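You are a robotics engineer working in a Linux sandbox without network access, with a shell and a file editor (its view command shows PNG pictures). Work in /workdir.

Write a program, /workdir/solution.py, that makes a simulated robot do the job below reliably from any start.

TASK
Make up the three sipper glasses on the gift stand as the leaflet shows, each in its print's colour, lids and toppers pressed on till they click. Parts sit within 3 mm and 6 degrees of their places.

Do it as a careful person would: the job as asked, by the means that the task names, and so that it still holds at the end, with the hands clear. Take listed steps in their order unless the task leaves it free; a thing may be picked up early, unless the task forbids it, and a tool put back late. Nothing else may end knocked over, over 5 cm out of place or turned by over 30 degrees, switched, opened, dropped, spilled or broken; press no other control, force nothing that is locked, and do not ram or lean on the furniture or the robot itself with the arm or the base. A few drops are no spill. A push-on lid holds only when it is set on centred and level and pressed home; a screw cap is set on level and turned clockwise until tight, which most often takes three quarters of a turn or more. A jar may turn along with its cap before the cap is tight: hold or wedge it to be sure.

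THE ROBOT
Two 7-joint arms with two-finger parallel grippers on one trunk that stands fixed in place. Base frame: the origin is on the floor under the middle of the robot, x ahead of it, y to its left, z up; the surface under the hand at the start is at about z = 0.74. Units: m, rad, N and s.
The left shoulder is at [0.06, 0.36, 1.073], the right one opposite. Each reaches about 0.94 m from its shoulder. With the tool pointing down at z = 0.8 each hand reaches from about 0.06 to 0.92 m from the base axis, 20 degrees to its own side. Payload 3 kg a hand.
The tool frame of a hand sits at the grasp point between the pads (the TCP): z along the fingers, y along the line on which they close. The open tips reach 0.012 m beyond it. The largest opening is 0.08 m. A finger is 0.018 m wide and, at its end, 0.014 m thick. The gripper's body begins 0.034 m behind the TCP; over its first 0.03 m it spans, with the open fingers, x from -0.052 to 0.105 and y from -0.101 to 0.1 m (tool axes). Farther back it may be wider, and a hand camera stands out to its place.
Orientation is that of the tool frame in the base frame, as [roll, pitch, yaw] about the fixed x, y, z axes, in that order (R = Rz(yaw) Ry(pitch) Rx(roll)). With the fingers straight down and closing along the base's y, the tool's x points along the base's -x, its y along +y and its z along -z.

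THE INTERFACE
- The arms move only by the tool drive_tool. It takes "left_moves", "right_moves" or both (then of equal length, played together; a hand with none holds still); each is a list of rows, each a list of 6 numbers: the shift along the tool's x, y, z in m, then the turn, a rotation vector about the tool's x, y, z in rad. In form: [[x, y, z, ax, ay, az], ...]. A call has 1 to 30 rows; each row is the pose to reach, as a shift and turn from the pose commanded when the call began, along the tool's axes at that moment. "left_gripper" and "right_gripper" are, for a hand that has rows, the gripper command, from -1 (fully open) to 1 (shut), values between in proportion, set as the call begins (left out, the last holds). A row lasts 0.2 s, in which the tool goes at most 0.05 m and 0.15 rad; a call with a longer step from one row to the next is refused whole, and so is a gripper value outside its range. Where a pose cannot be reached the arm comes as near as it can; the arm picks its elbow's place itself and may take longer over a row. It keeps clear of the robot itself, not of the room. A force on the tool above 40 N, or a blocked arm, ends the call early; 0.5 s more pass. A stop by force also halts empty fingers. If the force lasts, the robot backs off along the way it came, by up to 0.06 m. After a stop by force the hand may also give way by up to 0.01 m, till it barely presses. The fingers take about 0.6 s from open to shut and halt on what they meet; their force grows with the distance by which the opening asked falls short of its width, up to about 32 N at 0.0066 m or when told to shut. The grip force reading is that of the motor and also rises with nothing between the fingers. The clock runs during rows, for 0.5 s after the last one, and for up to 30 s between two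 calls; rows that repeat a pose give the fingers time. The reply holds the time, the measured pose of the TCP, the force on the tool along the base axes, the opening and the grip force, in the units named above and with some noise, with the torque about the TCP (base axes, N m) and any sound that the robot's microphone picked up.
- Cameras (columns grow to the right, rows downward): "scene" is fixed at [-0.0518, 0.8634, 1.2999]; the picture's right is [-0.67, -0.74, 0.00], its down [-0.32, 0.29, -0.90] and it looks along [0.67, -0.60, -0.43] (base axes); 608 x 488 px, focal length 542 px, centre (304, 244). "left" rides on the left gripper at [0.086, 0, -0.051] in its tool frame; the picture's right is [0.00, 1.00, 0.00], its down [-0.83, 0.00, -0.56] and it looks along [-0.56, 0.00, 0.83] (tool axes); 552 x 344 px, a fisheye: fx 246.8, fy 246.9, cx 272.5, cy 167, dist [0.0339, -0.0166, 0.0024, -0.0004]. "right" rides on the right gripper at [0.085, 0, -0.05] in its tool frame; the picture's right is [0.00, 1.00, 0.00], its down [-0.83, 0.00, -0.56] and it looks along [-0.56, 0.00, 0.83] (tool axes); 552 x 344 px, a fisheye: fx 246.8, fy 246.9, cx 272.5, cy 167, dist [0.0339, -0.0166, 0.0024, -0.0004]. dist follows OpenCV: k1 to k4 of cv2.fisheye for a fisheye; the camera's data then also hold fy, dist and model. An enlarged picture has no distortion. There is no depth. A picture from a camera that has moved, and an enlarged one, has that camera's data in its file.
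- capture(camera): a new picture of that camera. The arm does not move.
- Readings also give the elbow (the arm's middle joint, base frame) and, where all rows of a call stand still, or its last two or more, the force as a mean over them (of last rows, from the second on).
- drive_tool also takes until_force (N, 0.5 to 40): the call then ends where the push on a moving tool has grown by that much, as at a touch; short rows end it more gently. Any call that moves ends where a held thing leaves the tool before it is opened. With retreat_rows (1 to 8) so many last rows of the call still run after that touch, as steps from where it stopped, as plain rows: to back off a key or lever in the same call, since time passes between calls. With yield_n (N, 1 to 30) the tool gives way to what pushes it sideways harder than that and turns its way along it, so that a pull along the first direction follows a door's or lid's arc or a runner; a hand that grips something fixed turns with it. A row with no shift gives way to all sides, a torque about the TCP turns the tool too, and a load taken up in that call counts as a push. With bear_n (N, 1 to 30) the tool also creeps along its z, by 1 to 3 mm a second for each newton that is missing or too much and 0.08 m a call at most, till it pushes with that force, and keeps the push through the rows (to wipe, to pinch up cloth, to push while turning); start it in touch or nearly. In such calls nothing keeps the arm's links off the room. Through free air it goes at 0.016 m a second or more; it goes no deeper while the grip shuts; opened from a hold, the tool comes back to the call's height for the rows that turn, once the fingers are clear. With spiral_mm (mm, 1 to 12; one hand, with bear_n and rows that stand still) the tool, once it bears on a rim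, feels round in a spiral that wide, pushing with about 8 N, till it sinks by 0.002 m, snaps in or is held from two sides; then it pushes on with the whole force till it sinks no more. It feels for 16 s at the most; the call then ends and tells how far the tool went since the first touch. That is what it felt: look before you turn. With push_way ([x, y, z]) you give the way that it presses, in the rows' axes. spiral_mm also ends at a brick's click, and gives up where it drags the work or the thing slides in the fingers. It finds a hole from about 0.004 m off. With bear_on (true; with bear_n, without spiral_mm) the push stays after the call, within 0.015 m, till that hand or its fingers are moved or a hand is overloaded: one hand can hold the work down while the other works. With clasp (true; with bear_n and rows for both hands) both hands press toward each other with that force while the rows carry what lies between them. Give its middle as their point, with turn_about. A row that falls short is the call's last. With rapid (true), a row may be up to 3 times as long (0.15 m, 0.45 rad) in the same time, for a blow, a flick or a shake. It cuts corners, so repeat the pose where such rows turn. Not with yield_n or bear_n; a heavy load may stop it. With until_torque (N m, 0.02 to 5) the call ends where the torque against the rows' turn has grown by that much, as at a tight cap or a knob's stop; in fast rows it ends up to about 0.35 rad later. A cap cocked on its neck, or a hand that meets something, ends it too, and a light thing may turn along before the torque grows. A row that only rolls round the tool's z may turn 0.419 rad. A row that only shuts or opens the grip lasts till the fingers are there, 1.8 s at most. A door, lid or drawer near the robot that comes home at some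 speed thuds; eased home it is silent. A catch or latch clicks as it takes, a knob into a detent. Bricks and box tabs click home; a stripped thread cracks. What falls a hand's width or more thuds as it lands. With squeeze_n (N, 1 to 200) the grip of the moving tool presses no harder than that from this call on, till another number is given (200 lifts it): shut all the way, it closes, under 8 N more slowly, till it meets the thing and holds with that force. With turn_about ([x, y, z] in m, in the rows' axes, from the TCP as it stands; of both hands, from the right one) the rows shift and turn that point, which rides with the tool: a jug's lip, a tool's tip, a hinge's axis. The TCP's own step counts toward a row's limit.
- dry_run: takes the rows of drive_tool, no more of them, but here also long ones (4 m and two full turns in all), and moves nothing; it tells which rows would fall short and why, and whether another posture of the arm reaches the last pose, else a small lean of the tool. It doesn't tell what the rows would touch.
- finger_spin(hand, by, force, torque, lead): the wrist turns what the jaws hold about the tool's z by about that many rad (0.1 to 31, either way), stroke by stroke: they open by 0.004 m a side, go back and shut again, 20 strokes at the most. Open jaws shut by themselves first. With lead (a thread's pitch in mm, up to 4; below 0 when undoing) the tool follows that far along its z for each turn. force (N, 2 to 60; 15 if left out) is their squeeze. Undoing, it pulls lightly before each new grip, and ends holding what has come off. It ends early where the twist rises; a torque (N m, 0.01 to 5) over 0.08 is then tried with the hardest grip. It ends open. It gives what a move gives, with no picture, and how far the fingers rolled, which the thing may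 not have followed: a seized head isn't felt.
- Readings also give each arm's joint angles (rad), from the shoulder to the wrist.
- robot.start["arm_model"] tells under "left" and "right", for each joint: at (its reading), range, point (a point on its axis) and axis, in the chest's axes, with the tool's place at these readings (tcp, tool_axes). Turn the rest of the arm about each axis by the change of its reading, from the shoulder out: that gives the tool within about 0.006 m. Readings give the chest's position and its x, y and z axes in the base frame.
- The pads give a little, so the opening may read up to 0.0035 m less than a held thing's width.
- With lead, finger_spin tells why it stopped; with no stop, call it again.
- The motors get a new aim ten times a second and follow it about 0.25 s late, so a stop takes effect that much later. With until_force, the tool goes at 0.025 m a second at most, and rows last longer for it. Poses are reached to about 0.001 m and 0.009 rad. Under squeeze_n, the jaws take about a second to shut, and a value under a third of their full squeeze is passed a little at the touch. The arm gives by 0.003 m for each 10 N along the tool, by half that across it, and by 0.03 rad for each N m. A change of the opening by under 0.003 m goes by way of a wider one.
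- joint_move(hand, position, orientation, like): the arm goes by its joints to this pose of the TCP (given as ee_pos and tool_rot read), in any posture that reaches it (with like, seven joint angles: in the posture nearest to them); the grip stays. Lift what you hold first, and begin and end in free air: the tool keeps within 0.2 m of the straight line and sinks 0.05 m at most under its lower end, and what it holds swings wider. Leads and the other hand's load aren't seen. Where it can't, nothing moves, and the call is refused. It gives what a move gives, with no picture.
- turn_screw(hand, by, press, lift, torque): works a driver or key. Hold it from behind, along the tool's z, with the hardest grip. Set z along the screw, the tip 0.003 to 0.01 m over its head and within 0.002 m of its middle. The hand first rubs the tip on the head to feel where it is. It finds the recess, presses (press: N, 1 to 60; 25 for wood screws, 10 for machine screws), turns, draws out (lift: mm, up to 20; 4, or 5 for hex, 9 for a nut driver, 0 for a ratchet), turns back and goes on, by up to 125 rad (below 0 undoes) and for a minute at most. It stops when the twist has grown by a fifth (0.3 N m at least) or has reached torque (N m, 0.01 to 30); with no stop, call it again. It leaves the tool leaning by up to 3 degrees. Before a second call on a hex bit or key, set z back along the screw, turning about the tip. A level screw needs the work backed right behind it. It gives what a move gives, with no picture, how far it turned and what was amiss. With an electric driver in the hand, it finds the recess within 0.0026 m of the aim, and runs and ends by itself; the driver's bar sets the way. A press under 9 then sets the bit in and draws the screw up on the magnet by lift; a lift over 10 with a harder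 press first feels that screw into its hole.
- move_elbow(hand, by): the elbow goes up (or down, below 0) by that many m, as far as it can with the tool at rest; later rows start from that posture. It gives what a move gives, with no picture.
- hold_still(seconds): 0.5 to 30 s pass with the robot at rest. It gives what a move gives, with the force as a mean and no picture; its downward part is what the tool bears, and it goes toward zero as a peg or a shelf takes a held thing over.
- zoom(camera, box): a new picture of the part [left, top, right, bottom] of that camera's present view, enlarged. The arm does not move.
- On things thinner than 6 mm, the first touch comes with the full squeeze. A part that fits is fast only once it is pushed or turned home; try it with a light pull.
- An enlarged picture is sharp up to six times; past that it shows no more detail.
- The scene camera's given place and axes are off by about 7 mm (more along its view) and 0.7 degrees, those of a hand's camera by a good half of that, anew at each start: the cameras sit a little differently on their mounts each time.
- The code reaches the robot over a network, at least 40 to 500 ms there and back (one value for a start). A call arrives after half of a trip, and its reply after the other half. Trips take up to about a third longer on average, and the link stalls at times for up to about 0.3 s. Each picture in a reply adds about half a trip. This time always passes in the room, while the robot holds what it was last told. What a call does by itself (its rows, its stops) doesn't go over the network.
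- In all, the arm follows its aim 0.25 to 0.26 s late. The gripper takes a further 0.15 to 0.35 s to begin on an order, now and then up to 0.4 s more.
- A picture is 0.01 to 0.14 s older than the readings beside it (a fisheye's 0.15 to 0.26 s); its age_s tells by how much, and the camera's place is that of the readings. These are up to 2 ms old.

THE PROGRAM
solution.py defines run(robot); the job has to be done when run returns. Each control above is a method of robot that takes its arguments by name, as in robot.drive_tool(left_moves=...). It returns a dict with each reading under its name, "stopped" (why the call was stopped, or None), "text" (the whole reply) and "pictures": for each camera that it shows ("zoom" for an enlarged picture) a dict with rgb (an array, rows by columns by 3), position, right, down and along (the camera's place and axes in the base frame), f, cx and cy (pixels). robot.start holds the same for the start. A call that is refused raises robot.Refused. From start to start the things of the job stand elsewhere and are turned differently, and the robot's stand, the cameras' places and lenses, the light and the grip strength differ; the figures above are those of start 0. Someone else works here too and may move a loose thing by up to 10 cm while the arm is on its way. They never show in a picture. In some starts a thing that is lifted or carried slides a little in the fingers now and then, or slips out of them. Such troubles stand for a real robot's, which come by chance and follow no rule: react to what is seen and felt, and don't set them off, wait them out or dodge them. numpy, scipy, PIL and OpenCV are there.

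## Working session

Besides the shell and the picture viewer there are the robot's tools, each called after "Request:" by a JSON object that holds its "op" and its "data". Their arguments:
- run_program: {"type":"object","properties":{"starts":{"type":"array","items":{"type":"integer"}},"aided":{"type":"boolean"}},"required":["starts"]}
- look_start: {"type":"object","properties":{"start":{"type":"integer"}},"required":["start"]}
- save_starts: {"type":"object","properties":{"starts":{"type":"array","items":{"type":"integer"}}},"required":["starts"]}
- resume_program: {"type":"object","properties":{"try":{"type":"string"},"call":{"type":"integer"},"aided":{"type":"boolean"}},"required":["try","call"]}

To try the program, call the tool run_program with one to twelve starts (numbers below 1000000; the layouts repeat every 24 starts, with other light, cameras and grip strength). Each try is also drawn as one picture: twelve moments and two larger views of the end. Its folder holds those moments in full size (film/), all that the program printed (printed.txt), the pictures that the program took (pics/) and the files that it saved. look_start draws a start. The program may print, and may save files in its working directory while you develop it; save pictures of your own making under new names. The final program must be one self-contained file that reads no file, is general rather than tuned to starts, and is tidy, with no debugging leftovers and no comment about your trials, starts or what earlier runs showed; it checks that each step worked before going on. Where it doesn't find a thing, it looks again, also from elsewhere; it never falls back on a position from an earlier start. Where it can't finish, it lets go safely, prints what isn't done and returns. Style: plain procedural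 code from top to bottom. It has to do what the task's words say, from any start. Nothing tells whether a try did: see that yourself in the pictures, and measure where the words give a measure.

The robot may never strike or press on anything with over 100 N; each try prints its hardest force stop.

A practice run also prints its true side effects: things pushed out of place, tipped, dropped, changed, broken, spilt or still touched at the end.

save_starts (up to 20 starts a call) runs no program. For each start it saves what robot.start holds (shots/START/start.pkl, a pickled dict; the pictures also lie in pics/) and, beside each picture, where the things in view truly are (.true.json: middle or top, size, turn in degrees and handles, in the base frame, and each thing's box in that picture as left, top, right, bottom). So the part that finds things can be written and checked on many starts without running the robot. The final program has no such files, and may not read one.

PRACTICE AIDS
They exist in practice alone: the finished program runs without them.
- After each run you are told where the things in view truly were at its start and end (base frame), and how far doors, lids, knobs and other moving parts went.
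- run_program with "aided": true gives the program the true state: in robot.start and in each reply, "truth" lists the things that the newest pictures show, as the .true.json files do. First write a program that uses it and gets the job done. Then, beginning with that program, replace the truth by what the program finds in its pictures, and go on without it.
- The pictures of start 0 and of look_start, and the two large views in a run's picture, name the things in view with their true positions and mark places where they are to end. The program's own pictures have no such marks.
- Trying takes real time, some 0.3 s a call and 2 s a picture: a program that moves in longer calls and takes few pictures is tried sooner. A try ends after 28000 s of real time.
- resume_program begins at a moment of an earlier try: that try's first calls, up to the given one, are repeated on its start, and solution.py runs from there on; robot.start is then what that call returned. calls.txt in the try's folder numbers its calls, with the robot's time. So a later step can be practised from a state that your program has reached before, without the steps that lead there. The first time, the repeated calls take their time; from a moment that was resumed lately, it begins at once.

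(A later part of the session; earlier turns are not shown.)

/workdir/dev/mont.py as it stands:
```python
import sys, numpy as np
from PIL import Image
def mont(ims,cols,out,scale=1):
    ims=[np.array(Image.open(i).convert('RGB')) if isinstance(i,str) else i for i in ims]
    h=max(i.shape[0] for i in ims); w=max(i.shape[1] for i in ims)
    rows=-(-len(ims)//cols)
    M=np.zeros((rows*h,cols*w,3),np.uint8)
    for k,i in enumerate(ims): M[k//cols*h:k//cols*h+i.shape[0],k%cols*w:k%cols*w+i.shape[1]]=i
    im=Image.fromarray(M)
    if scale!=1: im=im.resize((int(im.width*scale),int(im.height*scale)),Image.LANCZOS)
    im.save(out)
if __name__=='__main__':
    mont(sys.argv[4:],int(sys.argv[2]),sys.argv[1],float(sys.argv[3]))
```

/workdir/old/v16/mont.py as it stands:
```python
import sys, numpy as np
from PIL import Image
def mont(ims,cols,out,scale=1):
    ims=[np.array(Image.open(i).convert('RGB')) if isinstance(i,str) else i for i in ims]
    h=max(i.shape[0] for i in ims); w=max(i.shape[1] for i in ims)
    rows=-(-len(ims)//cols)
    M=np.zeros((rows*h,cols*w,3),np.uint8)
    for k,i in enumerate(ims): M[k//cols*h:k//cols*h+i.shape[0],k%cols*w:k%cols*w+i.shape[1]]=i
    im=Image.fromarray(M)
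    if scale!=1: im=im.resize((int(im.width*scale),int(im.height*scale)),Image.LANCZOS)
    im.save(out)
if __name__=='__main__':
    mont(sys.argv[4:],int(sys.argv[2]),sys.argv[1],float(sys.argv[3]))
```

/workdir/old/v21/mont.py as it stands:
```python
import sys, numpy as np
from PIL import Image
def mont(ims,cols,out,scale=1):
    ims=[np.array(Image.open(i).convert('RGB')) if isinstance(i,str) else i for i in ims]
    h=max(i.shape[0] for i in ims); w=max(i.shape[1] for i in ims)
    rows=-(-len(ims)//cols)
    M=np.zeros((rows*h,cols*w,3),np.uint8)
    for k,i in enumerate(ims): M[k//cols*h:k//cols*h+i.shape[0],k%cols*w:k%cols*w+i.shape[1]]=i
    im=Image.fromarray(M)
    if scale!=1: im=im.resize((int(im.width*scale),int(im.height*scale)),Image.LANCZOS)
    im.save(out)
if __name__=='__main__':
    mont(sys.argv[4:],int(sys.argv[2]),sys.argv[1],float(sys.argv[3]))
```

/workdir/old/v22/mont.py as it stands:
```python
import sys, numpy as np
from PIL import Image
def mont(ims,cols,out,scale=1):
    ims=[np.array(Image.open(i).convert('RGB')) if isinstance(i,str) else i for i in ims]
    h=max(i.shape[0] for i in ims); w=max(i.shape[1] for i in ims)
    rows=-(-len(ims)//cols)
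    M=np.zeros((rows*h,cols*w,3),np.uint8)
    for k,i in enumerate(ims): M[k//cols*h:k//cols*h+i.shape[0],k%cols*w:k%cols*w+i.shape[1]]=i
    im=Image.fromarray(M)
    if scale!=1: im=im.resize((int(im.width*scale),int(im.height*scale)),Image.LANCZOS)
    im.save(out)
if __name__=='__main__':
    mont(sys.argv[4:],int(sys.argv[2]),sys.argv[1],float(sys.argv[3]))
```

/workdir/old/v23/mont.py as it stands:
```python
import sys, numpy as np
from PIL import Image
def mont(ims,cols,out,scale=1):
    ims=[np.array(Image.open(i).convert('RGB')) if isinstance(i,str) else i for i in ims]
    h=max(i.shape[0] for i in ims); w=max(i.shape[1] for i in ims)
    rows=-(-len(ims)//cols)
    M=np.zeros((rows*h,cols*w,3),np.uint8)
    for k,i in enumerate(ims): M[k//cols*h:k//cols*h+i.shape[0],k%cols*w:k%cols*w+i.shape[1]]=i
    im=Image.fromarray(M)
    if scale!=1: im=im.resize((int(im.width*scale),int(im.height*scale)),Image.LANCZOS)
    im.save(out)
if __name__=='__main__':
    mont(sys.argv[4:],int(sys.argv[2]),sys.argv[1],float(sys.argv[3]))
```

Request:
{"op": "run_program", "data": {"starts": [60,61,62,63,64,65,66,67,68,69,70,71]}}

```text
start 60: the program ran to its end; ended at 1528 s after 1129 calls; force stops 0; side effects: none; picture: runs/026_start60/film.png
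truly, at the start (base frame, m): gift stand middle [0.78, 0.156, 0.749], turned 178.0 degrees; purple glass boot middle [0.858, 0.599, 0.751], turned -160.0 degrees; sipper glass middle [0.832, 0.318, 0.783], turned -88.0 degrees; purple straw middle [0.786, -0.175, 0.815], turned 0.0 degrees; pink glass boot middle [0.716, 0.503, 0.76], turned 170.0 degrees; sipper glass middle [0.584, 0.643, 0.765], turned 10.0 degrees; pink straw middle [0.606, -0.175, 0.815], turned 0.0 degrees; yellow glass boot middle [0.589, 0.231, 0.751], turned -97.0 degrees; sipper glass middle [0.624, 0.448, 0.792], turned -179.0 degrees; yellow straw middle [0.696, -0.175, 0.815], turned 0.0 degrees; purple sipper lid middle [0.624, -0.084, 0.758], turned 119.0 degrees; purple straw topper middle [0.779, -0.054, 0.758], turned 56.0 degrees; pink sipper lid middle [0.528, -0.057, 0.749], turned -91.0 degrees; pink straw topper middle [0.817, 0.042, 0.749], turned 106.0 degrees; yellow sipper lid middle [0.842, -0.192, 0.755], turned 9.0 degrees; yellow straw topper middle [0.592, -0.245, 0.749], turned -94.0 degrees
truly, at the end (base frame, m): gift stand middle [0.78, 0.156, 0.749], turned 178.0 degrees; purple glass boot middle [0.861, 0.154, 0.763], turned 155.0 degrees; sipper glass middle [0.861, 0.153, 0.798], turned -90.0 degrees; purple straw middle [0.86, 0.153, 0.826], turned -59.0 degrees; pink glass boot middle [0.78, 0.157, 0.763], turned -180.0 degrees; sipper glass middle [0.779, 0.156, 0.798], turned 178.0 degrees; pink straw middle [0.78, 0.155, 0.826], turned 28.0 degrees; yellow glass boot middle [0.698, 0.159, 0.763], turned -99.0 degrees; sipper glass middle [0.698, 0.159, 0.798], turned 149.0 degrees; yellow straw middle [0.698, 0.159, 0.826], turned 13.0 degrees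; purple sipper lid middle [0.861, 0.153, 0.843], turned 163.0 degrees; purple straw topper middle [0.86, 0.153, 0.891], turned 58.0 degrees; pink sipper lid middle [0.779, 0.156, 0.843], turned -78.0 degrees; pink straw topper middle [0.78, 0.156, 0.891], turned 118.0 degrees; yellow sipper lid middle [0.698, 0.159, 0.843], turned -2.0 degrees; yellow straw topper middle [0.698, 0.159, 0.891], turned -122.0 degrees

start 61: the program ran to its end; ended at 1462 s after 1206 calls; force stops 0; side effects: none; picture: runs/026_start61/film.png
truly, at the start (base frame, m): gift stand middle [0.627, 0.074, 0.749], turned -94.0 degrees; purple glass boot middle [0.666, 0.507, 0.751], turned -19.0 degrees; sipper glass middle [0.476, 0.149, 0.783], turned -81.0 degrees; purple straw middle [0.686, -0.275, 0.815], turned 0.0 degrees; pink glass boot middle [0.457, 0.522, 0.751], turned 19.0 degrees; sipper glass middle [0.429, 0.333, 0.765], turned -91.0 degrees; pink straw middle [0.506, -0.275, 0.815], turned 0.0 degrees; yellow glass boot middle [0.737, 0.163, 0.751], turned -162.0 degrees; sipper glass middle [0.702, 0.39, 0.792], turned 23.0 degrees; yellow straw middle [0.596, -0.275, 0.815], turned 0.0 degrees; purple sipper lid middle [0.503, 0.005, 0.749], turned -145.0 degrees; purple straw topper middle [0.542, -0.249, 0.758], turned -92.0 degrees; pink sipper lid middle [0.691, -0.217, 0.758], turned 17.0 degrees; pink straw topper middle [0.763, 0.074, 0.749], turned 64.0 degrees; yellow sipper lid middle [0.743, -0.014, 0.749], turned 84.0 degrees; yellow straw topper middle [0.651, -0.314, 0.749], turned 166.0 degrees
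truly, at the end (base frame, m): gift stand middle [0.627, 0.074, 0.749], turned -94.0 degrees; purple glass boot middle [0.634, 0.156, 0.763], turned -54.0 degrees; sipper glass middle [0.634, 0.157, 0.798], turned -84.0 degrees; purple straw middle [0.634, 0.156, 0.826], turned -35.0 degrees; pink glass boot middle [0.628, 0.073, 0.763], turned -31.0 degrees; sipper glass middle [0.628, 0.074, 0.798], turned -60.0 degrees; pink straw middle [0.628, 0.074, 0.826], turned 26.0 degrees; yellow glass boot middle [0.622, -0.008, 0.763], turned 164.0 degrees; sipper glass middle [0.622, -0.008, 0.798], turned -11.0 degrees; yellow straw middle [0.623, -0.008, 0.826], turned 26.0 degrees; purple sipper lid middle [0.634, 0.157, 0.843], turned -180.0 degrees; purple straw topper middle [0.634, 0.156, 0.891], turned -34.0 degrees; pink sipper lid middle [0.628, 0.074, 0.843], turned 7.0 degrees; pink straw topper middle [0.63, 0.074, 0.891], turned 26.0 degrees; yellow sipper lid middle [0.622, -0.008, 0.843], turned -40.0 degrees; yellow straw topper middle [0.623, -0.008, 0.891], turned 145.0 degrees

start 62: the program ran to its end; ended at 1387 s after 1007 calls; force stops 1, the hardest at 40 N; side effects: none; picture: runs/026_start62/film.png
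truly, at the start (base frame, m): gift stand middle [0.541, 0.093, 0.749], turned 103.0 degrees; purple glass boot middle [0.591, 0.295, 0.76], turned 173.0 degrees; sipper glass middle [0.698, 0.427, 0.792], turned -52.0 degrees; purple straw middle [0.736, -0.275, 0.815], turned 0.0 degrees; pink glass boot middle [0.863, 0.329, 0.751], turned 43.0 degrees; sipper glass middle [0.539, 0.536, 0.765], turned 179.0 degrees; pink straw middle [0.556, -0.275, 0.815], turned 0.0 degrees; yellow glass boot middle [0.743, 0.14, 0.751], turned 7.0 degrees; sipper glass middle [0.682, 0.285, 0.792], turned 102.0 degrees; yellow straw middle [0.646, -0.275, 0.815], turned 0.0 degrees; purple sipper lid middle [0.79, -0.2, 0.755], turned -100.0 degrees; purple straw topper middle [0.496, -0.129, 0.749], turned 154.0 degrees; pink sipper lid middle [0.619, -0.194, 0.758], turned 50.0 degrees; pink straw topper middle [0.871, -0.326, 0.749], turned 0.0 degrees; yellow sipper lid middle [0.724, -0.081, 0.755], turned -57.0 degrees; yellow straw topper middle [0.548, -0.144, 0.758], turned -90.0 degrees
truly, at the end (base frame, m): gift stand middle [0.541, 0.093, 0.749], turned 103.0 degrees; purple glass boot middle [0.56, 0.013, 0.763], turned 126.0 degrees; sipper glass middle [0.561, 0.013, 0.798], turned -99.0 degrees; purple straw middle [0.56, 0.013, 0.826], turned 29.0 degrees; pink glass boot middle [0.542, 0.093, 0.763], turned 26.0 degrees; sipper glass middle [0.541, 0.093, 0.798], turned 18.0 degrees; pink straw middle [0.542, 0.092, 0.826], turned 29.0 degrees; yellow glass boot middle [0.523, 0.173, 0.763], turned 5.0 degrees; sipper glass middle [0.523, 0.173, 0.798], turned 86.0 degrees; yellow straw middle [0.523, 0.173, 0.826], turned 44.0 degrees; purple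 sipper lid middle [0.561, 0.013, 0.843], turned -58.0 degrees; purple straw topper middle [0.56, 0.013, 0.891], turned 163.0 degrees; pink sipper lid middle [0.541, 0.093, 0.843], turned 49.0 degrees; pink straw topper middle [0.541, 0.093, 0.891], turned 103.0 degrees; yellow sipper lid middle [0.523, 0.173, 0.843], turned -22.0 degrees; yellow straw topper middle [0.523, 0.173, 0.891], turned -77.0 degrees

start 63: the program ran to its end; ended at 1051 s after 775 calls; force stops 0; side effects: none; picture: runs/026_start63/film.png
truly, at the start (base frame, m): gift stand middle [0.661, 0.069, 0.749], turned -88.0 degrees; purple glass boot middle [0.524, 0.474, 0.756], turned 160.0 degrees; sipper glass middle [0.743, 0.513, 0.783], turned -20.0 degrees; purple straw middle [0.736, -0.275, 0.815], turned 0.0 degrees; pink glass boot middle [0.778, 0.326, 0.76], turned 36.0 degrees; sipper glass middle [0.634, 0.511, 0.783], turned 159.0 degrees; pink straw middle [0.556, -0.275, 0.815], turned 0.0 degrees; yellow glass boot middle [0.53, 0.158, 0.751], turned -35.0 degrees; sipper glass middle [0.503, 0.049, 0.783], turned 82.0 degrees; yellow straw middle [0.646, -0.275, 0.815], turned 0.0 degrees; purple sipper lid middle [0.582, -0.409, 0.749], turned -18.0 degrees; purple straw topper middle [0.795, -0.178, 0.749], turned -18.0 degrees; pink sipper lid middle [0.476, -0.205, 0.749], turned -100.0 degrees; pink straw topper middle [0.772, 0.016, 0.749], turned -54.0 degrees; yellow sipper lid middle [0.917, -0.213, 0.749], turned -74.0 degrees; yellow straw topper middle [0.719, -0.092, 0.758], turned -47.0 degrees
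truly, at the end (base frame, m): gift stand middle [0.661, 0.069, 0.749], turned -88.0 degrees; purple glass boot middle [0.659, 0.152, 0.763], turned 146.0 degrees; sipper glass middle [0.66, 0.152, 0.798], turned -48.0 degrees; purple straw middle [0.66, 0.152, 0.826], turned 134.0 degrees; pink glass boot middle [0.66, 0.069, 0.763], turned 16.0 degrees; sipper glass middle [0.66, 0.068, 0.798], turned 116.0 degrees; pink straw middle [0.66, 0.068, 0.826], turned 32.0 degrees; yellow glass boot middle [0.663, -0.013, 0.763], turned -18.0 degrees; sipper glass middle [0.663, -0.013, 0.798], turned 84.0 degrees; yellow straw middle [0.663, -0.013, 0.826], turned 17.0 degrees; purple sipper lid middle [0.66, 0.152, 0.843], turned -17.0 degrees; purple straw topper middle [0.66, 0.152, 0.891], turned -28.0 degrees; pink sipper lid middle [0.66, 0.068, 0.843], turned -69.0 degrees; pink straw topper middle [0.66, 0.068, 0.891], turned 75.0 degrees; yellow sipper lid middle [0.663, -0.013, 0.843], turned 24.0 degrees; yellow straw topper middle [0.663, -0.013, 0.891], turned -148.0 degrees

start 64: the program ran to its end; ended at 937 s after 625 calls; force stops 0; side effects: none; picture: runs/026_start64/film.png
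truly, at the start (base frame, m): gift stand middle [0.58, 0.212, 0.749], turned -180.0 degrees; purple glass boot middle [0.754, 0.318, 0.751], turned -1.0 degrees; sipper glass middle [0.701, 0.53, 0.792], turned 35.0 degrees; purple straw middle [0.7, -0.169, 0.815], turned -2.0 degrees; pink glass boot middle [0.716, 0.422, 0.76], turned 53.0 degrees; sipper glass middle [0.665, 0.63, 0.783], turned -129.0 degrees; pink straw middle [0.521, -0.164, 0.815], turned -2.0 degrees; yellow glass boot middle [0.435, 0.422, 0.756], turned -33.0 degrees; sipper glass middle [0.539, 0.403, 0.792], turned -106.0 degrees; yellow straw middle [0.61, -0.166, 0.815], turned -2.0 degrees; purple sipper lid middle [0.48, 0.088, 0.749], turned -51.0 degrees; purple straw topper middle [0.808, -0.255, 0.749], turned 151.0 degrees; pink sipper lid middle [0.445, -0.275, 0.749], turned -118.0 degrees; pink straw topper middle [0.793, -0.094, 0.749], turned 94.0 degrees; yellow sipper lid middle [0.698, -0.326, 0.749], turned 123.0 degrees; yellow straw topper middle [0.669, 0.085, 0.749], turned 111.0 degrees
truly, at the end (base frame, m): gift stand middle [0.58, 0.212, 0.749], turned -180.0 degrees; purple glass boot middle [0.662, 0.211, 0.763], turned -1.0 degrees; sipper glass middle [0.662, 0.211, 0.798], turned 5.0 degrees; purple straw middle [0.662, 0.21, 0.826], turned 0.0 degrees; pink glass boot middle [0.581, 0.211, 0.763], turned 68.0 degrees; sipper glass middle [0.581, 0.211, 0.798], turned -173.0 degrees; pink straw middle [0.581, 0.211, 0.826], turned 29.0 degrees; yellow glass boot middle [0.499, 0.211, 0.763], turned -67.0 degrees; sipper glass middle [0.5, 0.21, 0.798], turned -135.0 degrees; yellow straw middle [0.501, 0.21, 0.826], turned 12.0 degrees; purple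 sipper lid middle [0.662, 0.211, 0.843], turned -3.0 degrees; purple straw topper middle [0.664, 0.21, 0.891], turned 120.0 degrees; pink sipper lid middle [0.581, 0.211, 0.843], turned -91.0 degrees; pink straw topper middle [0.581, 0.211, 0.891], turned 121.0 degrees; yellow sipper lid middle [0.5, 0.21, 0.843], turned 156.0 degrees; yellow straw topper middle [0.499, 0.21, 0.891], turned 76.0 degrees

start 65: the program ran to its end; ended at 1177 s after 739 calls; force stops 0; side effects: none; picture: runs/026_start65/film.png
truly, at the start (base frame, m): gift stand middle [0.734, 0.115, 0.749], turned -120.0 degrees; purple glass boot middle [0.479, 0.189, 0.751], turned 175.0 degrees; sipper glass middle [0.767, 0.523, 0.765], turned 7.0 degrees; purple straw middle [0.739, -0.311, 0.815], turned -6.0 degrees; pink glass boot middle [0.552, 0.242, 0.756], turned -88.0 degrees; sipper glass middle [0.547, 0.517, 0.783], turned 45.0 degrees; pink straw middle [0.56, -0.291, 0.815], turned -6.0 degrees; yellow glass boot middle [0.629, 0.325, 0.76], turned 30.0 degrees; sipper glass middle [0.685, 0.446, 0.792], turned 146.0 degrees; yellow straw middle [0.65, -0.301, 0.815], turned -6.0 degrees; purple sipper lid middle [0.789, -0.222, 0.758], turned -158.0 degrees; purple straw topper middle [0.598, 0.002, 0.749], turned -68.0 degrees; pink sipper lid middle [0.563, 0.141, 0.749], turned 27.0 degrees; pink straw topper middle [0.728, -0.054, 0.749], turned -20.0 degrees; yellow sipper lid middle [0.509, -0.227, 0.754], turned 162.0 degrees; yellow straw topper middle [0.805, -0.048, 0.749], turned 172.0 degrees
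truly, at the end (base frame, m): gift stand middle [0.734, 0.115, 0.749], turned -120.0 degrees; purple glass boot middle [0.776, 0.187, 0.763], turned 156.0 degrees; sipper glass middle [0.775, 0.187, 0.798], turned 108.0 degrees; purple straw middle [0.776, 0.188, 0.826], turned 132.0 degrees; pink glass boot middle [0.733, 0.115, 0.763], turned -31.0 degrees; sipper glass middle [0.732, 0.115, 0.798], turned -30.0 degrees; pink straw middle [0.733, 0.115, 0.826], turned 9.0 degrees; yellow glass boot middle [0.692, 0.045, 0.763], turned -43.0 degrees; sipper glass middle [0.691, 0.046, 0.798], turned 71.0 degrees; yellow straw middle [0.691, 0.045, 0.826], turned 24.0 degrees; purple sipper lid middle [0.775, 0.187, 0.843], turned -105.0 degrees; purple straw topper middle [0.776, 0.188, 0.891], turned -121.0 degrees; pink sipper lid middle [0.732, 0.115, 0.843], turned 9.0 degrees; pink straw topper middle [0.733, 0.115, 0.891], turned -60.0 degrees; yellow sipper lid middle [0.691, 0.046, 0.843], turned 106.0 degrees; yellow straw topper middle [0.691, 0.045, 0.891], turned -121.0 degrees

start 66: the program ran to its end; ended at 1328 s after 682 calls; force stops 0; side effects: none; picture: runs/026_start66/film.png
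truly, at the start (base frame, m): gift stand middle [0.616, 0.185, 0.749], turned -90.0 degrees; purple glass boot middle [0.503, 0.32, 0.751], turned -162.0 degrees; sipper glass middle [0.727, 0.114, 0.783], turned 31.0 degrees; purple straw middle [0.651, -0.159, 0.815], turned 4.0 degrees; pink glass boot middle [0.781, 0.497, 0.756], turned -10.0 degrees; sipper glass middle [0.439, 0.611, 0.783], turned 16.0 degrees; pink straw middle [0.472, -0.172, 0.815], turned 4.0 degrees; yellow glass boot middle [0.478, 0.119, 0.751], turned -106.0 degrees; sipper glass middle [0.584, 0.567, 0.792], turned -152.0 degrees; yellow straw middle [0.561, -0.165, 0.815], turned 4.0 degrees; purple sipper lid middle [0.534, -0.292, 0.749], turned -78.0 degrees; purple straw topper middle [0.613, 0.022, 0.758], turned -89.0 degrees; pink sipper lid middle [0.547, -0.066, 0.758], turned 68.0 degrees; pink straw topper middle [0.75, 0.031, 0.749], turned -132.0 degrees; yellow sipper lid middle [0.706, -0.141, 0.755], turned -175.0 degrees; yellow straw topper middle [0.481, -0.004, 0.758], turned -66.0 degrees
truly, at the end (base frame, m): gift stand middle [0.616, 0.185, 0.749], turned -90.0 degrees; purple glass boot middle [0.615, 0.266, 0.763], turned -177.0 degrees; sipper glass middle [0.615, 0.266, 0.798], turned 46.0 degrees; purple straw middle [0.614, 0.266, 0.826], turned 35.0 degrees; pink glass boot middle [0.616, 0.184, 0.763], turned -67.0 degrees; sipper glass middle [0.616, 0.184, 0.798], turned -41.0 degrees; pink straw middle [0.616, 0.184, 0.826], turned 36.0 degrees; yellow glass boot middle [0.615, 0.103, 0.763], turned -91.0 degrees; sipper glass middle [0.615, 0.103, 0.798], turned 148.0 degrees; yellow straw middle [0.614, 0.103, 0.826], turned 19.0 degrees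; purple sipper lid middle [0.615, 0.266, 0.843], turned -91.0 degrees; purple straw topper middle [0.615, 0.266, 0.891], turned -151.0 degrees; pink sipper lid middle [0.616, 0.184, 0.843], turned 99.0 degrees; pink straw topper middle [0.616, 0.184, 0.891], turned -149.0 degrees; yellow sipper lid middle [0.615, 0.103, 0.843], turned -84.0 degrees; yellow straw topper middle [0.615, 0.103, 0.891], turned -30.0 degrees

start 67: the program ran to its end; ended at 1834 s after 1031 calls; force stops 0; side effects: none; picture: runs/026_start67/film.png
truly, at the start (base frame, m): gift stand middle [0.733, 0.116, 0.749], turned -88.0 degrees; purple glass boot middle [0.847, 0.475, 0.757], turned -76.0 degrees; sipper glass middle [0.798, 0.39, 0.792], turned -96.0 degrees; purple straw middle [0.786, -0.225, 0.815], turned 0.0 degrees; pink glass boot middle [0.847, 0.058, 0.751], turned 179.0 degrees; sipper glass middle [0.58, 0.581, 0.765], turned 172.0 degrees; pink straw middle [0.606, -0.225, 0.815], turned 0.0 degrees; yellow glass boot middle [0.763, 0.567, 0.751], turned -92.0 degrees; sipper glass middle [0.604, 0.325, 0.792], turned -81.0 degrees; yellow straw middle [0.696, -0.225, 0.815], turned 0.0 degrees; purple sipper lid middle [0.646, -0.327, 0.749], turned 113.0 degrees; purple straw topper middle [0.824, 0.196, 0.749], turned 16.0 degrees; pink sipper lid middle [0.571, 0.05, 0.749], turned -47.0 degrees; pink straw topper middle [0.532, -0.256, 0.749], turned 58.0 degrees; yellow sipper lid middle [0.575, 0.141, 0.749], turned 127.0 degrees; yellow straw topper middle [0.669, -0.168, 0.758], turned -86.0 degrees
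truly, at the end (base frame, m): gift stand middle [0.732, 0.116, 0.749], turned -88.0 degrees; purple glass boot middle [0.729, 0.198, 0.763], turned -94.0 degrees; sipper glass middle [0.729, 0.198, 0.798], turned -109.0 degrees; purple straw middle [0.729, 0.198, 0.826], turned 17.0 degrees; pink glass boot middle [0.732, 0.116, 0.763], turned -146.0 degrees; sipper glass middle [0.731, 0.117, 0.798], turned 167.0 degrees; pink straw middle [0.73, 0.116, 0.826], turned -75.0 degrees; yellow glass boot middle [0.736, 0.033, 0.763], turned -120.0 degrees; sipper glass middle [0.736, 0.033, 0.798], turned 39.0 degrees; yellow straw middle [0.736, 0.033, 0.826], turned 32.0 degrees; purple sipper lid middle [0.729, 0.198, 0.843], turned 22.0 degrees; purple straw topper middle [0.729, 0.198, 0.891], turned 152.0 degrees; pink sipper lid middle [0.731, 0.117, 0.843], turned -53.0 degrees; pink straw topper middle [0.731, 0.117, 0.891], turned 152.0 degrees; yellow sipper lid middle [0.736, 0.033, 0.843], turned 102.0 degrees; yellow straw topper middle [0.736, 0.033, 0.891], turned -148.0 degrees

start 68: the program ran to its end; ended at 1052 s after 676 calls; force stops 0; side effects: none; picture: runs/026_start68/film.png
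truly, at the start (base frame, m): gift stand middle [0.665, 0.216, 0.749], turned 4.0 degrees; purple glass boot middle [0.587, 0.384, 0.76], turned 78.0 degrees; sipper glass middle [0.913, 0.514, 0.783], turned -61.0 degrees; purple straw middle [0.736, -0.225, 0.815], turned 0.0 degrees; pink glass boot middle [0.636, 0.085, 0.751], turned 3.0 degrees; sipper glass middle [0.54, 0.515, 0.792], turned -131.0 degrees; pink straw middle [0.556, -0.225, 0.815], turned 0.0 degrees; yellow glass boot middle [0.464, 0.251, 0.751], turned -32.0 degrees; sipper glass middle [0.698, 0.458, 0.792], turned -98.0 degrees; yellow straw middle [0.646, -0.225, 0.815], turned 0.0 degrees; purple sipper lid middle [0.521, 0.006, 0.749], turned -173.0 degrees; purple straw topper middle [0.795, -0.247, 0.749], turned -22.0 degrees; pink sipper lid middle [0.769, -0.083, 0.758], turned 35.0 degrees; pink straw topper middle [0.644, -0.177, 0.758], turned 116.0 degrees; yellow sipper lid middle [0.514, -0.307, 0.749], turned -132.0 degrees; yellow straw topper middle [0.647, -0.082, 0.758], turned -31.0 degrees
truly, at the end (base frame, m): gift stand middle [0.664, 0.216, 0.749], turned 4.0 degrees; purple glass boot middle [0.584, 0.21, 0.763], turned 102.0 degrees; sipper glass middle [0.583, 0.211, 0.798], turned -88.0 degrees; purple straw middle [0.582, 0.211, 0.826], turned 31.0 degrees; pink glass boot middle [0.664, 0.217, 0.763], turned 9.0 degrees; sipper glass middle [0.664, 0.217, 0.798], turned -159.0 degrees; pink straw middle [0.663, 0.218, 0.826], turned 48.0 degrees; yellow glass boot middle [0.747, 0.221, 0.763], turned -29.0 degrees; sipper glass middle [0.747, 0.22, 0.798], turned -124.0 degrees; yellow straw middle [0.746, 0.221, 0.826], turned 49.0 degrees;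 purple sipper lid middle [0.583, 0.211, 0.843], turned -158.0 degrees; purple straw topper middle [0.582, 0.211, 0.891], turned 64.0 degrees; pink sipper lid middle [0.664, 0.217, 0.843], turned 44.0 degrees; pink straw topper middle [0.664, 0.218, 0.891], turned -176.0 degrees; yellow sipper lid middle [0.747, 0.22, 0.843], turned -154.0 degrees; yellow straw topper middle [0.746, 0.221, 0.891], turned -57.0 degrees

start 69: the program ran to its end; ended at 1263 s after 733 calls; force stops 0; side effects: none; picture: runs/026_start69/film.png
truly, at the start (base frame, m): gift stand middle [0.606, 0.203, 0.749], turned -104.0 degrees; purple glass boot middle [0.74, 0.256, 0.751], turned -147.0 degrees; sipper glass middle [0.403, 0.41, 0.765], turned 98.0 degrees; purple straw middle [0.686, -0.175, 0.815], turned 0.0 degrees; pink glass boot middle [0.476, 0.544, 0.76], turned 51.0 degrees; sipper glass middle [0.465, 0.252, 0.783], turned 0.0 degrees; pink straw middle [0.506, -0.175, 0.815], turned 0.0 degrees; yellow glass boot middle [0.742, 0.448, 0.76], turned 61.0 degrees; sipper glass middle [0.585, 0.557, 0.792], turned -5.0 degrees; yellow straw middle [0.596, -0.175, 0.815], turned 0.0 degrees; purple sipper lid middle [0.49, -0.296, 0.749], turned -112.0 degrees; purple straw topper middle [0.561, -0.14, 0.758], turned -23.0 degrees; pink sipper lid middle [0.823, -0.215, 0.749], turned 161.0 degrees; pink straw topper middle [0.65, -0.193, 0.758], turned 103.0 degrees; yellow sipper lid middle [0.735, -0.006, 0.757], turned 164.0 degrees; yellow straw topper middle [0.769, -0.291, 0.749], turned -13.0 degrees
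truly, at the end (base frame, m): gift stand middle [0.606, 0.203, 0.749], turned -104.0 degrees; purple glass boot middle [0.626, 0.283, 0.763], turned -161.0 degrees; sipper glass middle [0.626, 0.283, 0.798], turned -89.0 degrees; purple straw middle [0.627, 0.283, 0.826], turned 20.0 degrees; pink glass boot middle [0.607, 0.203, 0.763], turned 6.0 degrees; sipper glass middle [0.607, 0.203, 0.798], turned -44.0 degrees; pink straw middle [0.607, 0.202, 0.826], turned 32.0 degrees; yellow glass boot middle [0.587, 0.124, 0.763], turned 30.0 degrees; sipper glass middle [0.586, 0.125, 0.798], turned -80.0 degrees; yellow straw middle [0.586, 0.125, 0.826], turned 30.0 degrees; purple sipper lid middle [0.626, 0.283, 0.843], turned -63.0 degrees; purple straw topper middle [0.627, 0.283, 0.891], turned -44.0 degrees; pink sipper lid middle [0.607, 0.203, 0.843], turned 163.0 degrees; pink straw topper middle [0.607, 0.203, 0.891], turned -164.0 degrees; yellow sipper lid middle [0.586, 0.125, 0.843], turned -149.0 degrees; yellow straw topper middle [0.586, 0.125, 0.891], turned 16.0 degrees

start 70: the program ran to its end; ended at 1172 s after 676 calls; force stops 0; side effects: none; picture: runs/026_start70/film.png
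truly, at the start (base frame, m): gift stand middle [0.643, 0.244, 0.749], turned 11.0 degrees; purple glass boot middle [0.534, 0.369, 0.76], turned 68.0 degrees; sipper glass middle [0.649, 0.414, 0.792], turned -9.0 degrees; purple straw middle [0.679, -0.211, 0.815], turned -2.0 degrees; pink glass boot middle [0.525, 0.604, 0.751], turned 8.0 degrees; sipper glass middle [0.514, 0.463, 0.792], turned 118.0 degrees; pink straw middle [0.499, -0.204, 0.815], turned -2.0 degrees; yellow glass boot middle [0.417, 0.5, 0.751], turned 48.0 degrees; sipper glass middle [0.854, 0.528, 0.783], turned 122.0 degrees; yellow straw middle [0.589, -0.208, 0.815], turned -2.0 degrees; purple sipper lid middle [0.738, 0.043, 0.749], turned 108.0 degrees; purple straw topper middle [0.639, -0.14, 0.758], turned -167.0 degrees; pink sipper lid middle [0.452, 0.237, 0.749], turned -139.0 degrees; pink straw topper middle [0.819, -0.071, 0.749], turned -93.0 degrees; yellow sipper lid middle [0.582, 0.091, 0.749], turned 86.0 degrees; yellow straw topper middle [0.549, -0.148, 0.758], turned -134.0 degrees
truly, at the end (base frame, m): gift stand middle [0.643, 0.244, 0.749], turned 11.0 degrees; purple glass boot middle [0.562, 0.228, 0.763], turned 172.0 degrees; sipper glass middle [0.562, 0.227, 0.798], turned -29.0 degrees; purple straw middle [0.561, 0.227, 0.826], turned 23.0 degrees; pink glass boot middle [0.643, 0.243, 0.763], turned -56.0 degrees; sipper glass middle [0.643, 0.243, 0.798], turned 100.0 degrees; pink straw middle [0.643, 0.243, 0.826], turned 39.0 degrees; yellow glass boot middle [0.724, 0.258, 0.763], turned 43.0 degrees; sipper glass middle [0.724, 0.257, 0.798], turned 103.0 degrees; yellow straw middle [0.723, 0.257, 0.826], turned 39.0 degrees;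 purple sipper lid middle [0.562, 0.227, 0.843], turned 94.0 degrees; purple straw topper middle [0.562, 0.227, 0.891], turned -110.0 degrees; pink sipper lid middle [0.643, 0.243, 0.843], turned 156.0 degrees; pink straw topper middle [0.644, 0.245, 0.891], turned -48.0 degrees; yellow sipper lid middle [0.724, 0.257, 0.843], turned 93.0 degrees; yellow straw topper middle [0.724, 0.257, 0.891], turned -48.0 degrees

start 71: the program ran to its end; ended at 1352 s after 701 calls; force stops 0; side effects: none; picture: runs/026_start71/film.png
truly, at the start (base frame, m): gift stand middle [0.573, 0.116, 0.749], turned -93.0 degrees; purple glass boot middle [0.515, 0.382, 0.76], turned -107.0 degrees; sipper glass middle [0.676, 0.439, 0.792], turned 54.0 degrees; purple straw middle [0.669, -0.229, 0.815], turned 1.0 degrees; pink glass boot middle [0.407, 0.277, 0.751], turned 2.0 degrees; sipper glass middle [0.723, 0.277, 0.783], turned -114.0 degrees; pink straw middle [0.489, -0.231, 0.815], turned 1.0 degrees; yellow glass boot middle [0.55, 0.52, 0.757], turned 146.0 degrees; sipper glass middle [0.701, 0.103, 0.783], turned -67.0 degrees; yellow straw middle [0.579, -0.23, 0.815], turned 1.0 degrees; purple sipper lid middle [0.39, -0.172, 0.749], turned -112.0 degrees; purple straw topper middle [0.514, -0.187, 0.758], turned -53.0 degrees; pink sipper lid middle [0.468, 0.185, 0.749], turned -93.0 degrees; pink straw topper middle [0.695, -0.301, 0.749], turned 56.0 degrees; yellow sipper lid middle [0.705, 0.024, 0.749], turned 93.0 degrees; yellow straw topper middle [0.372, 0.143, 0.749], turned -131.0 degrees
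truly, at the end (base frame, m): gift stand middle [0.573, 0.116, 0.749], turned -93.0 degrees; purple glass boot middle [0.576, 0.197, 0.763], turned -131.0 degrees; sipper glass middle [0.576, 0.196, 0.798], turned 36.0 degrees; purple straw middle [0.575, 0.196, 0.826], turned 27.0 degrees; pink glass boot middle [0.573, 0.115, 0.763], turned 5.0 degrees; sipper glass middle [0.574, 0.115, 0.798], turned -147.0 degrees; pink straw middle [0.574, 0.116, 0.826], turned 27.0 degrees; yellow glass boot middle [0.569, 0.034, 0.763], turned 9.0 degrees; sipper glass middle [0.57, 0.034, 0.798], turned -82.0 degrees; yellow straw middle [0.57, 0.034, 0.826], turned 27.0 degrees; purple sipper lid middle [0.576, 0.196, 0.843], turned -73.0 degrees; purple straw topper middle [0.576, 0.196, 0.891], turned 27.0 degrees; pink sipper lid middle [0.574, 0.115, 0.843], turned -114.0 degrees; pink straw topper middle [0.574, 0.116, 0.891], turned -153.0 degrees; yellow sipper lid middle [0.57, 0.034, 0.843], turned 77.0 degrees; yellow straw topper middle [0.569, 0.034, 0.891], turned -93.0 degrees
```

```bash
cd /workdir; for s in 62 60 61 67; do echo "== $s"; W=150 ./an 026 $s 40 | grep -v " mount "; done
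```

```text
== 62
218 !! examine left - glass sc54 tilt89.7 at [0.54 0.535 0.765] moved 8.8 d003
446 ! set down glass pink True tilt 90 [ 0.7 -0.1 0.6]
485 !! drive: stopped in row 7 left hand: the held thing left the tool; the commanded pose is now the measured one 
487 !! move failed left [0.518 0.125 0.877] [0.671 0.025 0.875] gap 0.0 
487 !! put aside glass pink holds False
564 !! stock [ 0.446 1.136 -0.57 0.582] missing [] s-:56 gye:76 lpu:64/20 lpi:72 lye:80/20 spu:73 spi:63 sye:61 tpu:56 tpi:55 tye:58 gpi:65/90
619 ! set down glass pink True tilt 90 [ 1.1 -0.4 -0. ]
675 !! PUSH glass pink False 0.0 [ 0.2 -0.5 13.8] 
1081 !! drive: stopped in row 1 right hand: the force on the tool passed its limit at 40 N the readings are from after the stop; the commanded pose is
1089 !! grip pin topper sc54 tilt0.2 at [0.537 0.141 0.912] shift [0. 0. 0.] turn 0.0 d077
1092 !! grip pin topper sc54 tilt0.4 at [0.543 0.091 0.906] shift [0. 0. 0.] turn 0.0 d079
1100 !! PUSH topper pink False 0.0 [ 0.2 0.7 -7.9] 
1102 !! grip pin topper sc54 tilt0.2 at [0.543 0.091 0.905] shift [0. 0. 0.] turn 0.0 d081
1110 !! PUSH topper pink False 0.0 [-0.3 -0. -9.2] 
1112 !! grip pin topper sc54 tilt0.3 at [0.543 0.092 0.905] shift [0. 0. 0.] turn 0.0 d083
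1120 !! PUSH topper pink False 1.0 [ 1.1 0.8 -8.3] 
1122 !! grip pin topper sc54 tilt0.3 at [0.543 0.092 0.906] shift [0. 0. 0.] turn 0.0 d085
1130 !! PUSH topper pink False -1.0 [-1.2 -1.2 -8. ] 
1134 !! grip pin topper sc54 tilt0.5 at [0.536 0.142 0.91 ] shift [0. 0. 0.] turn 0.0 d087
1137 !! grip pin topper sc54 tilt0.2 at [0.543 0.092 0.905] shift [0. 0. 0.] turn 0.0 d089
1145 !! PUSH topper pink False 0.0 [ 0.8 -0.5 -9.1] 
1147 !! grip pin topper sc54 tilt0.3 at [0.542 0.092 0.905] shift [0. 0. 0.] turn 0.0 d091
1155 !! PUSH topper pink False 2.0 [ 1.6 2.2 -7.4] 
1158 !! grip pin topper sc54 tilt0.2 at [0.543 0.092 0.905] shift [0. 0. 0.] turn 0.0 d093
1165 !! PUSH topper pink False -2.0 [-1.4 -1.5 -8.2] 
1169 !! grip pin topper sc54 tilt0.3 at [0.537 0.142 0.91 ] shift [0. 0. 0.] turn 0.0 d095
1173 !! grip pin topper sc54 tilt0.3 at [0.543 0.092 0.905] shift [0. 0. 0.] turn 0.0 d097
1180 !! PUSH topper pink False 0.0 [ 0.1 0.2 -8. ] 
1183 !! grip pin topper sc54 tilt0.2 at [0.544 0.092 0.906] shift [0. 0. 0.] turn 0.0 d099
1190 !! PUSH topper pink False 3.0 [ 2. 1.7 -9.4] 
1193 !! grip pin topper sc54 tilt0.2 at [0.543 0.091 0.906] shift [0. 0. 0.] turn 0.0 d101
1201 !! PUSH topper pink False -3.0 [-2. -2.4 -8.5] 
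1203 !! grip pin topper sc54 tilt0.3 at [0.543 0.091 0.905] shift [0. 0. 0.] turn 0.0 d103
1211 !! PUSH topper pink False 1.5 [ 1.2 0.9 -8.5] 
1213 !! grip pin topper sc54 tilt0.4 at [0.543 0.091 0.906] shift [0. 0. 0.] turn 0.0 d105
1221 !! PUSH topper pink False -1.5 [-1.3 -0.9 -8.1] 
1221 !! put aside topper pink holds True
== 60
297 !! examine left None d009
297 !! no job boot pink
339 !! stock [ 0.49 1.18 -0.51 0.682] missing [] s-:70 gye:90 gpu:92 gpi:56/90 lpu:77 lpi:63 lye:56/18 bpi:49 bye:57 spu:69 spi:61 sye:60 tpu:53 tpi:5
574 !! grip pin glass sc54 tilt76.5 at [0.55 0.07 0.786] shift [-0.6 0.4 9. ] turn 13.4 d026
583 ! set down glass pink True tilt 90 [ 0.2 0.2 -0.8]
845 !! pick failed lid yellow right -52/-37 > -7/-20 rest19 gap 0.0002 off [ 1.7 -1.2 2.5] held [-2.9 0. 24.1]
895 !! stock [ 0.49 1.18 -0.51 0.682] missing [] s-:61 lye:67 spu:66 spi:59 sye:58 tpu:54 tpi:54 tye:57
1081 ! set down straw purple True tilt 90 [ 0.2 -0.1 -4.7]
1411 ! set down topper pink True tilt 0 [-0.2 0.4 -1.3]
1528 ! END 15 pics 145 dry 486 elbow 3 jm 30 MB 504
== 61
223 !! examine left None d004
223 !! no job boot purple
259 !! stock [ 0.398 1.088 -0.594 0.582] missing [] gye:90 gpu:75 gpi:61/90 s-:57 lpu:73 lpi:68 lye:68 bpu:60 bpi:58 bye:62 spu:54 spi:64 sye:49 tpu:5
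460 !! PUSH glass purple False 0.0 [ 0.8 0.2 15. ] 
576 !! PUSH glass yellow False 0.0 [-0.3 -1.4 14.4] 
760 !! grip pur straw sc48 tilt0.3 at [0.61 0.198 0.924] shift [0. 0. 0.] turn 0.0 d055
760 !! support None shift d056
760 !! put aside straw purple holds True
765 !! grip pur straw sc48 tilt0.2 at [ 0.697 -0.228 0.845] shift [0. 0. 0.] turn 0.0 d057
777 !! PUSH straw purple False 0.0 [ 0.2 -0. -5.2] 
789 !! PUSH straw purple False 0.0 [ 0.4 0.3 -5.3] 
800 !! PUSH straw purple False 1.0 [ 0.7 0.6 -5.7] 
812 !! PUSH straw purple False -1.0 [-0.7 -0.9 -5.6] 
816 !! grip pur straw sc12 tilt25.7 at [ 0.679 -0.236 0.846] shift [20.5 0.2 4.1] turn 25.9 d063
828 !! PUSH straw purple False 0.0 [ 0.6 0.5 12.2] 
837 !! PUSH straw purple False 2.0 [ 0.4 1.9 12.6] 
846 !! PUSH straw purple False -2.0 [ 0.3 -1.7 12.1] 
850 !! grip pur straw sc17 tilt1.0 at [ 0.645 -0.253 0.87 ] shift [-2.2 -0.4 -5.2] turn 0.9 d068
859 !! PUSH straw purple False 0.0 [-0.8 -0.1 18. ] 
868 !! PUSH straw purple False 3.0 [ 0.7 2.9 18.2] 
876 !! PUSH straw purple False -3.0 [ 0.8 -3. 17.9] 
885 !! PUSH straw purple False 1.5 [-0.2 0.8 17.5] 
893 !! PUSH straw purple False -1.5 [ 1. -1.4 18.6] 
903 !! grip pur straw sc14 tilt97.0 at [0.572 0.371 0.804] shift [ 7.3 -0.5 -0.6] turn 6.8 d075
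910 ! set down straw purple True tilt 90 [ 0.8 0.2 -9.1]
953 !! stock [ 0.398 1.088 -0.598 0.582] missing [] s-:73 spu:51/89 spi:62 sye:52 tpu:57 tpi:56 tye:45/61
1022 ! set down straw purple True tilt 90 [ -0.2 -0.4 -14.1]
1053 !! put aside straw purple holds True
1109 !! stock [ 0.394 1.084 -0.574 0.582] missing [] s-:73 spu:58 spi:64 sye:50 tpu:55 tpi:56 tye:45/61
1409 ! set down topper yellow True tilt 19 [ 1. -0.3 -1.8]
1462 ! END 15 pics 173 dry 426 elbow 4 jm 30 MB 450
== 67
159 !! no view
290 ! set down boot purple True tilt 0 [0.6 0.6 1.3]
614 ! set down glass pink True tilt 90 [-0.5 -0.4 1.5]
646 !! examine left pin glass sc60 tilt90.2 at [0.765 0.456 0.775] moved 8.4 d030
680 !! grip pin glass sc43 tilt2.4 at [0.774 0.099 0.851] shift [-0.2 -0.9 4.3] turn 2.2 d031
687 !! grip pin glass sc54 tilt3.3 at [0.732 0.114 0.821] shift [3.6 0.3 0.2] turn 3.5 d033
712 ! elbow drive_tool left [0.1541 0.1219 1.2713] [ 1.5 0.8 -1.2 1.8 -0.3 0.7 1.5] [0.727 0.1124 1.0806]
745 !! drive: stopped in row 8 left hand: the held thing left the tool; the commanded pose is now the measured one 
747 !! move failed left [ 0.726 -0.015 0.864] [0.649 0.2 0.886] gap 0.0002 
747 !! put aside glass yellow holds False
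845 !! stock [ 0.49 1.18 -0.558 0.63 ] missing [] s-:62 lpu:62 lpi:60 lye:61 spu:62 spi:51 sye:54 tpu:50 tpi:48 tye:56 gye:64/90
918 !! PUSH glass yellow False 0.0 [-1.5 -1. 18.4] 
990 ! set down lid purple True tilt 0 [-1.2 1.1 -0.1]
1269 !! drive: stopped in row 10 left hand: the held thing left the tool; the commanded pose is now the measured one 
1272 !! move failed left [0.781 0.125 0.989] [ 0.68 -0.078 0.927] gap 0.0 
1272 !! put aside straw pink holds False
1318 !! stock [ 0.49 1.18 -0.558 0.63 ] missing [] s-:62 spi:44/89 sye:55 tpu:50 tpi:47 tye:57
1430 ! set down straw pink True tilt 90 [ 0.3 -0.4 -15.6]
1483 ! elbow drive_tool right [0.1288 -0.0926 1.2468] [ 1.6 0.9 -1.2 2.1 0. 1. 1.9] [0.5687 -0.2367 0.9135]
1498 !! PUSH straw pink False 0.0 [ 0.4 -0.5 30.8] 
1516 ! elbow drive_tool right [0.1267 -0.0993 1.2632] [ 1.6 0.9 -1.5 1.8 0. 1.3 1.7] [0.6066 -0.2149 1.0803]
1833 ! END 15 pics 155 dry 310 elbow 10 jm 31 MB 415
```

```bash
cd /workdir; grep -n -A9 "PICK ('topper', 'pink')" runs/026_start62/log.txt | cut -c1-260 | head -14; tail -22 runs/026_start62/log.txt | cut -c1-170; python3 dev/mont.py /tmp/m.png 2 0.7 runs/026_start62/d076* runs/026_start62/d077* runs/026_start62/d079*
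```

```text
154:2473 1061 PICK ('topper', 'pink') 
155-2487 1072   examine right pin topper sc54 tilt0.5 at [ 0.872 -0.327  0.747] moved 1.3 d076
156-2497 1081 !! drive: stopped in row 1 (right hand): the force on the tool passed its limit at 40 N (the readings are from after the stop); the commanded pose is now the measured one 
157-2497 1082   picked ('topper', 'pink') right 2/-10 > 0/-10 ('straw', 'pink') gap 0.0258 off [0.1 0.5 0.8] held [1.3 0.  6.7]
158-2504 1089 !! grip pin topper sc54 tilt0.2 at [0.537 0.141 0.912] shift [0. 0. 0.] turn 0.0 d077
159-2504 1089   support pin straw sc58 tilt0.6 at [0.542 0.091 0.825] shift [-0.6  0.  -0.7] d078
160-2509 1092 !! grip pin topper sc54 tilt0.4 at [0.543 0.091 0.906] shift [0. 0. 0.] turn 0.0 d079
161-2509 1092   support pin straw sc59 tilt0.7 at [0.542 0.091 0.825] shift [ 0.1 -0.1  0.1] d080
162-2519 1100 !! PUSH ('topper', 'pink') False 0.0 [ 0.2  0.7 -7.9] 
163-2523 1102 !! grip pin topper sc54 tilt0.2 at [0.543 0.091 0.905] shift [0. 0. 0.] turn 0.0 d081
--
205:2756 1292 PICK ('topper', 'pink') 
206-2770 1304   examine right pin topper sc60 tilt0.6 at [ 0.872 -0.327  0.748] moved 1.9 d109
207-2781 1314   picked ('topper', 'pink') right 2/-10 > -60/-9 ('straw', 'pink') gap 0.0255 off [-0.4 -0.1 -0.2] held [0.6 0.  5.9]
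2676 1230 !! grip pin topper sc54 tilt0.4 at [0.669 0.01  0.765] shift [0. 0. 0.] turn 0.0 d108
2680 1234 !  set down ('topper', 'pink') True tilt 0 [-0.7  0.2 -2.2]
2747 1278 !! stock [ 0.446  1.136 -0.57   0.582] missing [] s-:56 tpi:56 tye:58
2756 1292 PICK ('topper', 'pink') 
2770 1304   examine right pin topper sc60 tilt0.6 at [ 0.872 -0.327  0.748] moved 1.9 d109
2781 1314   picked ('topper', 'pink') right 2/-10 > -60/-9 ('straw', 'pink') gap 0.0255 off [-0.4 -0.1 -0.2] held [0.6 0.  5.9]
2795 1322 !! grip pin topper sc40 tilt3.6 at [0.499 0.109 0.911] shift [ 3.  -1.4  0.2] turn 3.4 d110
2795 1322   support pin straw sc60 tilt1.3 at [0.543 0.091 0.824] shift [ 0.5 -0.2 -0.7] d111
2801 1325   grip pin topper sc43 tilt0.3 at [0.544 0.093 0.905] shift [-0.5 -0.4  0.3] turn 0.2 d112
2802 1325   support pin straw sc54 tilt0.5 at [0.543 0.09  0.826] shift [-0.1 -0.3  1.3] d113
2810 1332   PUSH ('topper', 'pink') True 0.0 [ 0.1  0.2 -0.6] snap
2817 1335   sits True pin topper sc56 tilt0.9 at [0.543 0.092 0.89 ] off [0.  0.7 0.4]
2822 1340 PICK ('topper', 'yellow') 
2838 1352   examine left yel topper sc66 tilt0.4 at [ 0.549 -0.145  0.759] moved 3.4 d114
2848 1363   picked ('topper', 'yellow') left 15/0 > 5/0 ('straw', 'yellow') gap 0.0258 off [0.2 0.4 0.1] held [-0.   0.   5.1]
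2857 1368   grip yel topper sc48 tilt0.3 at [0.564 0.201 0.906] shift [ 0.4 -0.6 -0.6] turn 0.4 d115
2857 1368   support yel straw sc60 tilt0.6 at [0.524 0.172 0.827] shift [-0.1  0.3  2. ] d116
2864 1372   grip yel topper sc50 tilt0.4 at [0.523 0.173 0.909] shift [ 0.1  0.1 -0.1] turn 0.2 d117
2864 1372   support yel straw sc55 tilt0.0 at [0.523 0.173 0.827] shift [-0.3  0.1 -0.4] d118
2872 1378   PUSH ('topper', 'yellow') True 0.0 [0.6 0.3 0.6] snap
2879 1382   sits True yel topper sc63 tilt0.4 at [0.523 0.173 0.892] off [-0.3  0.   0.8]
2883 1387 !  END 15 pics 167 dry 248 elbow 3 jm 28 MB 447
```

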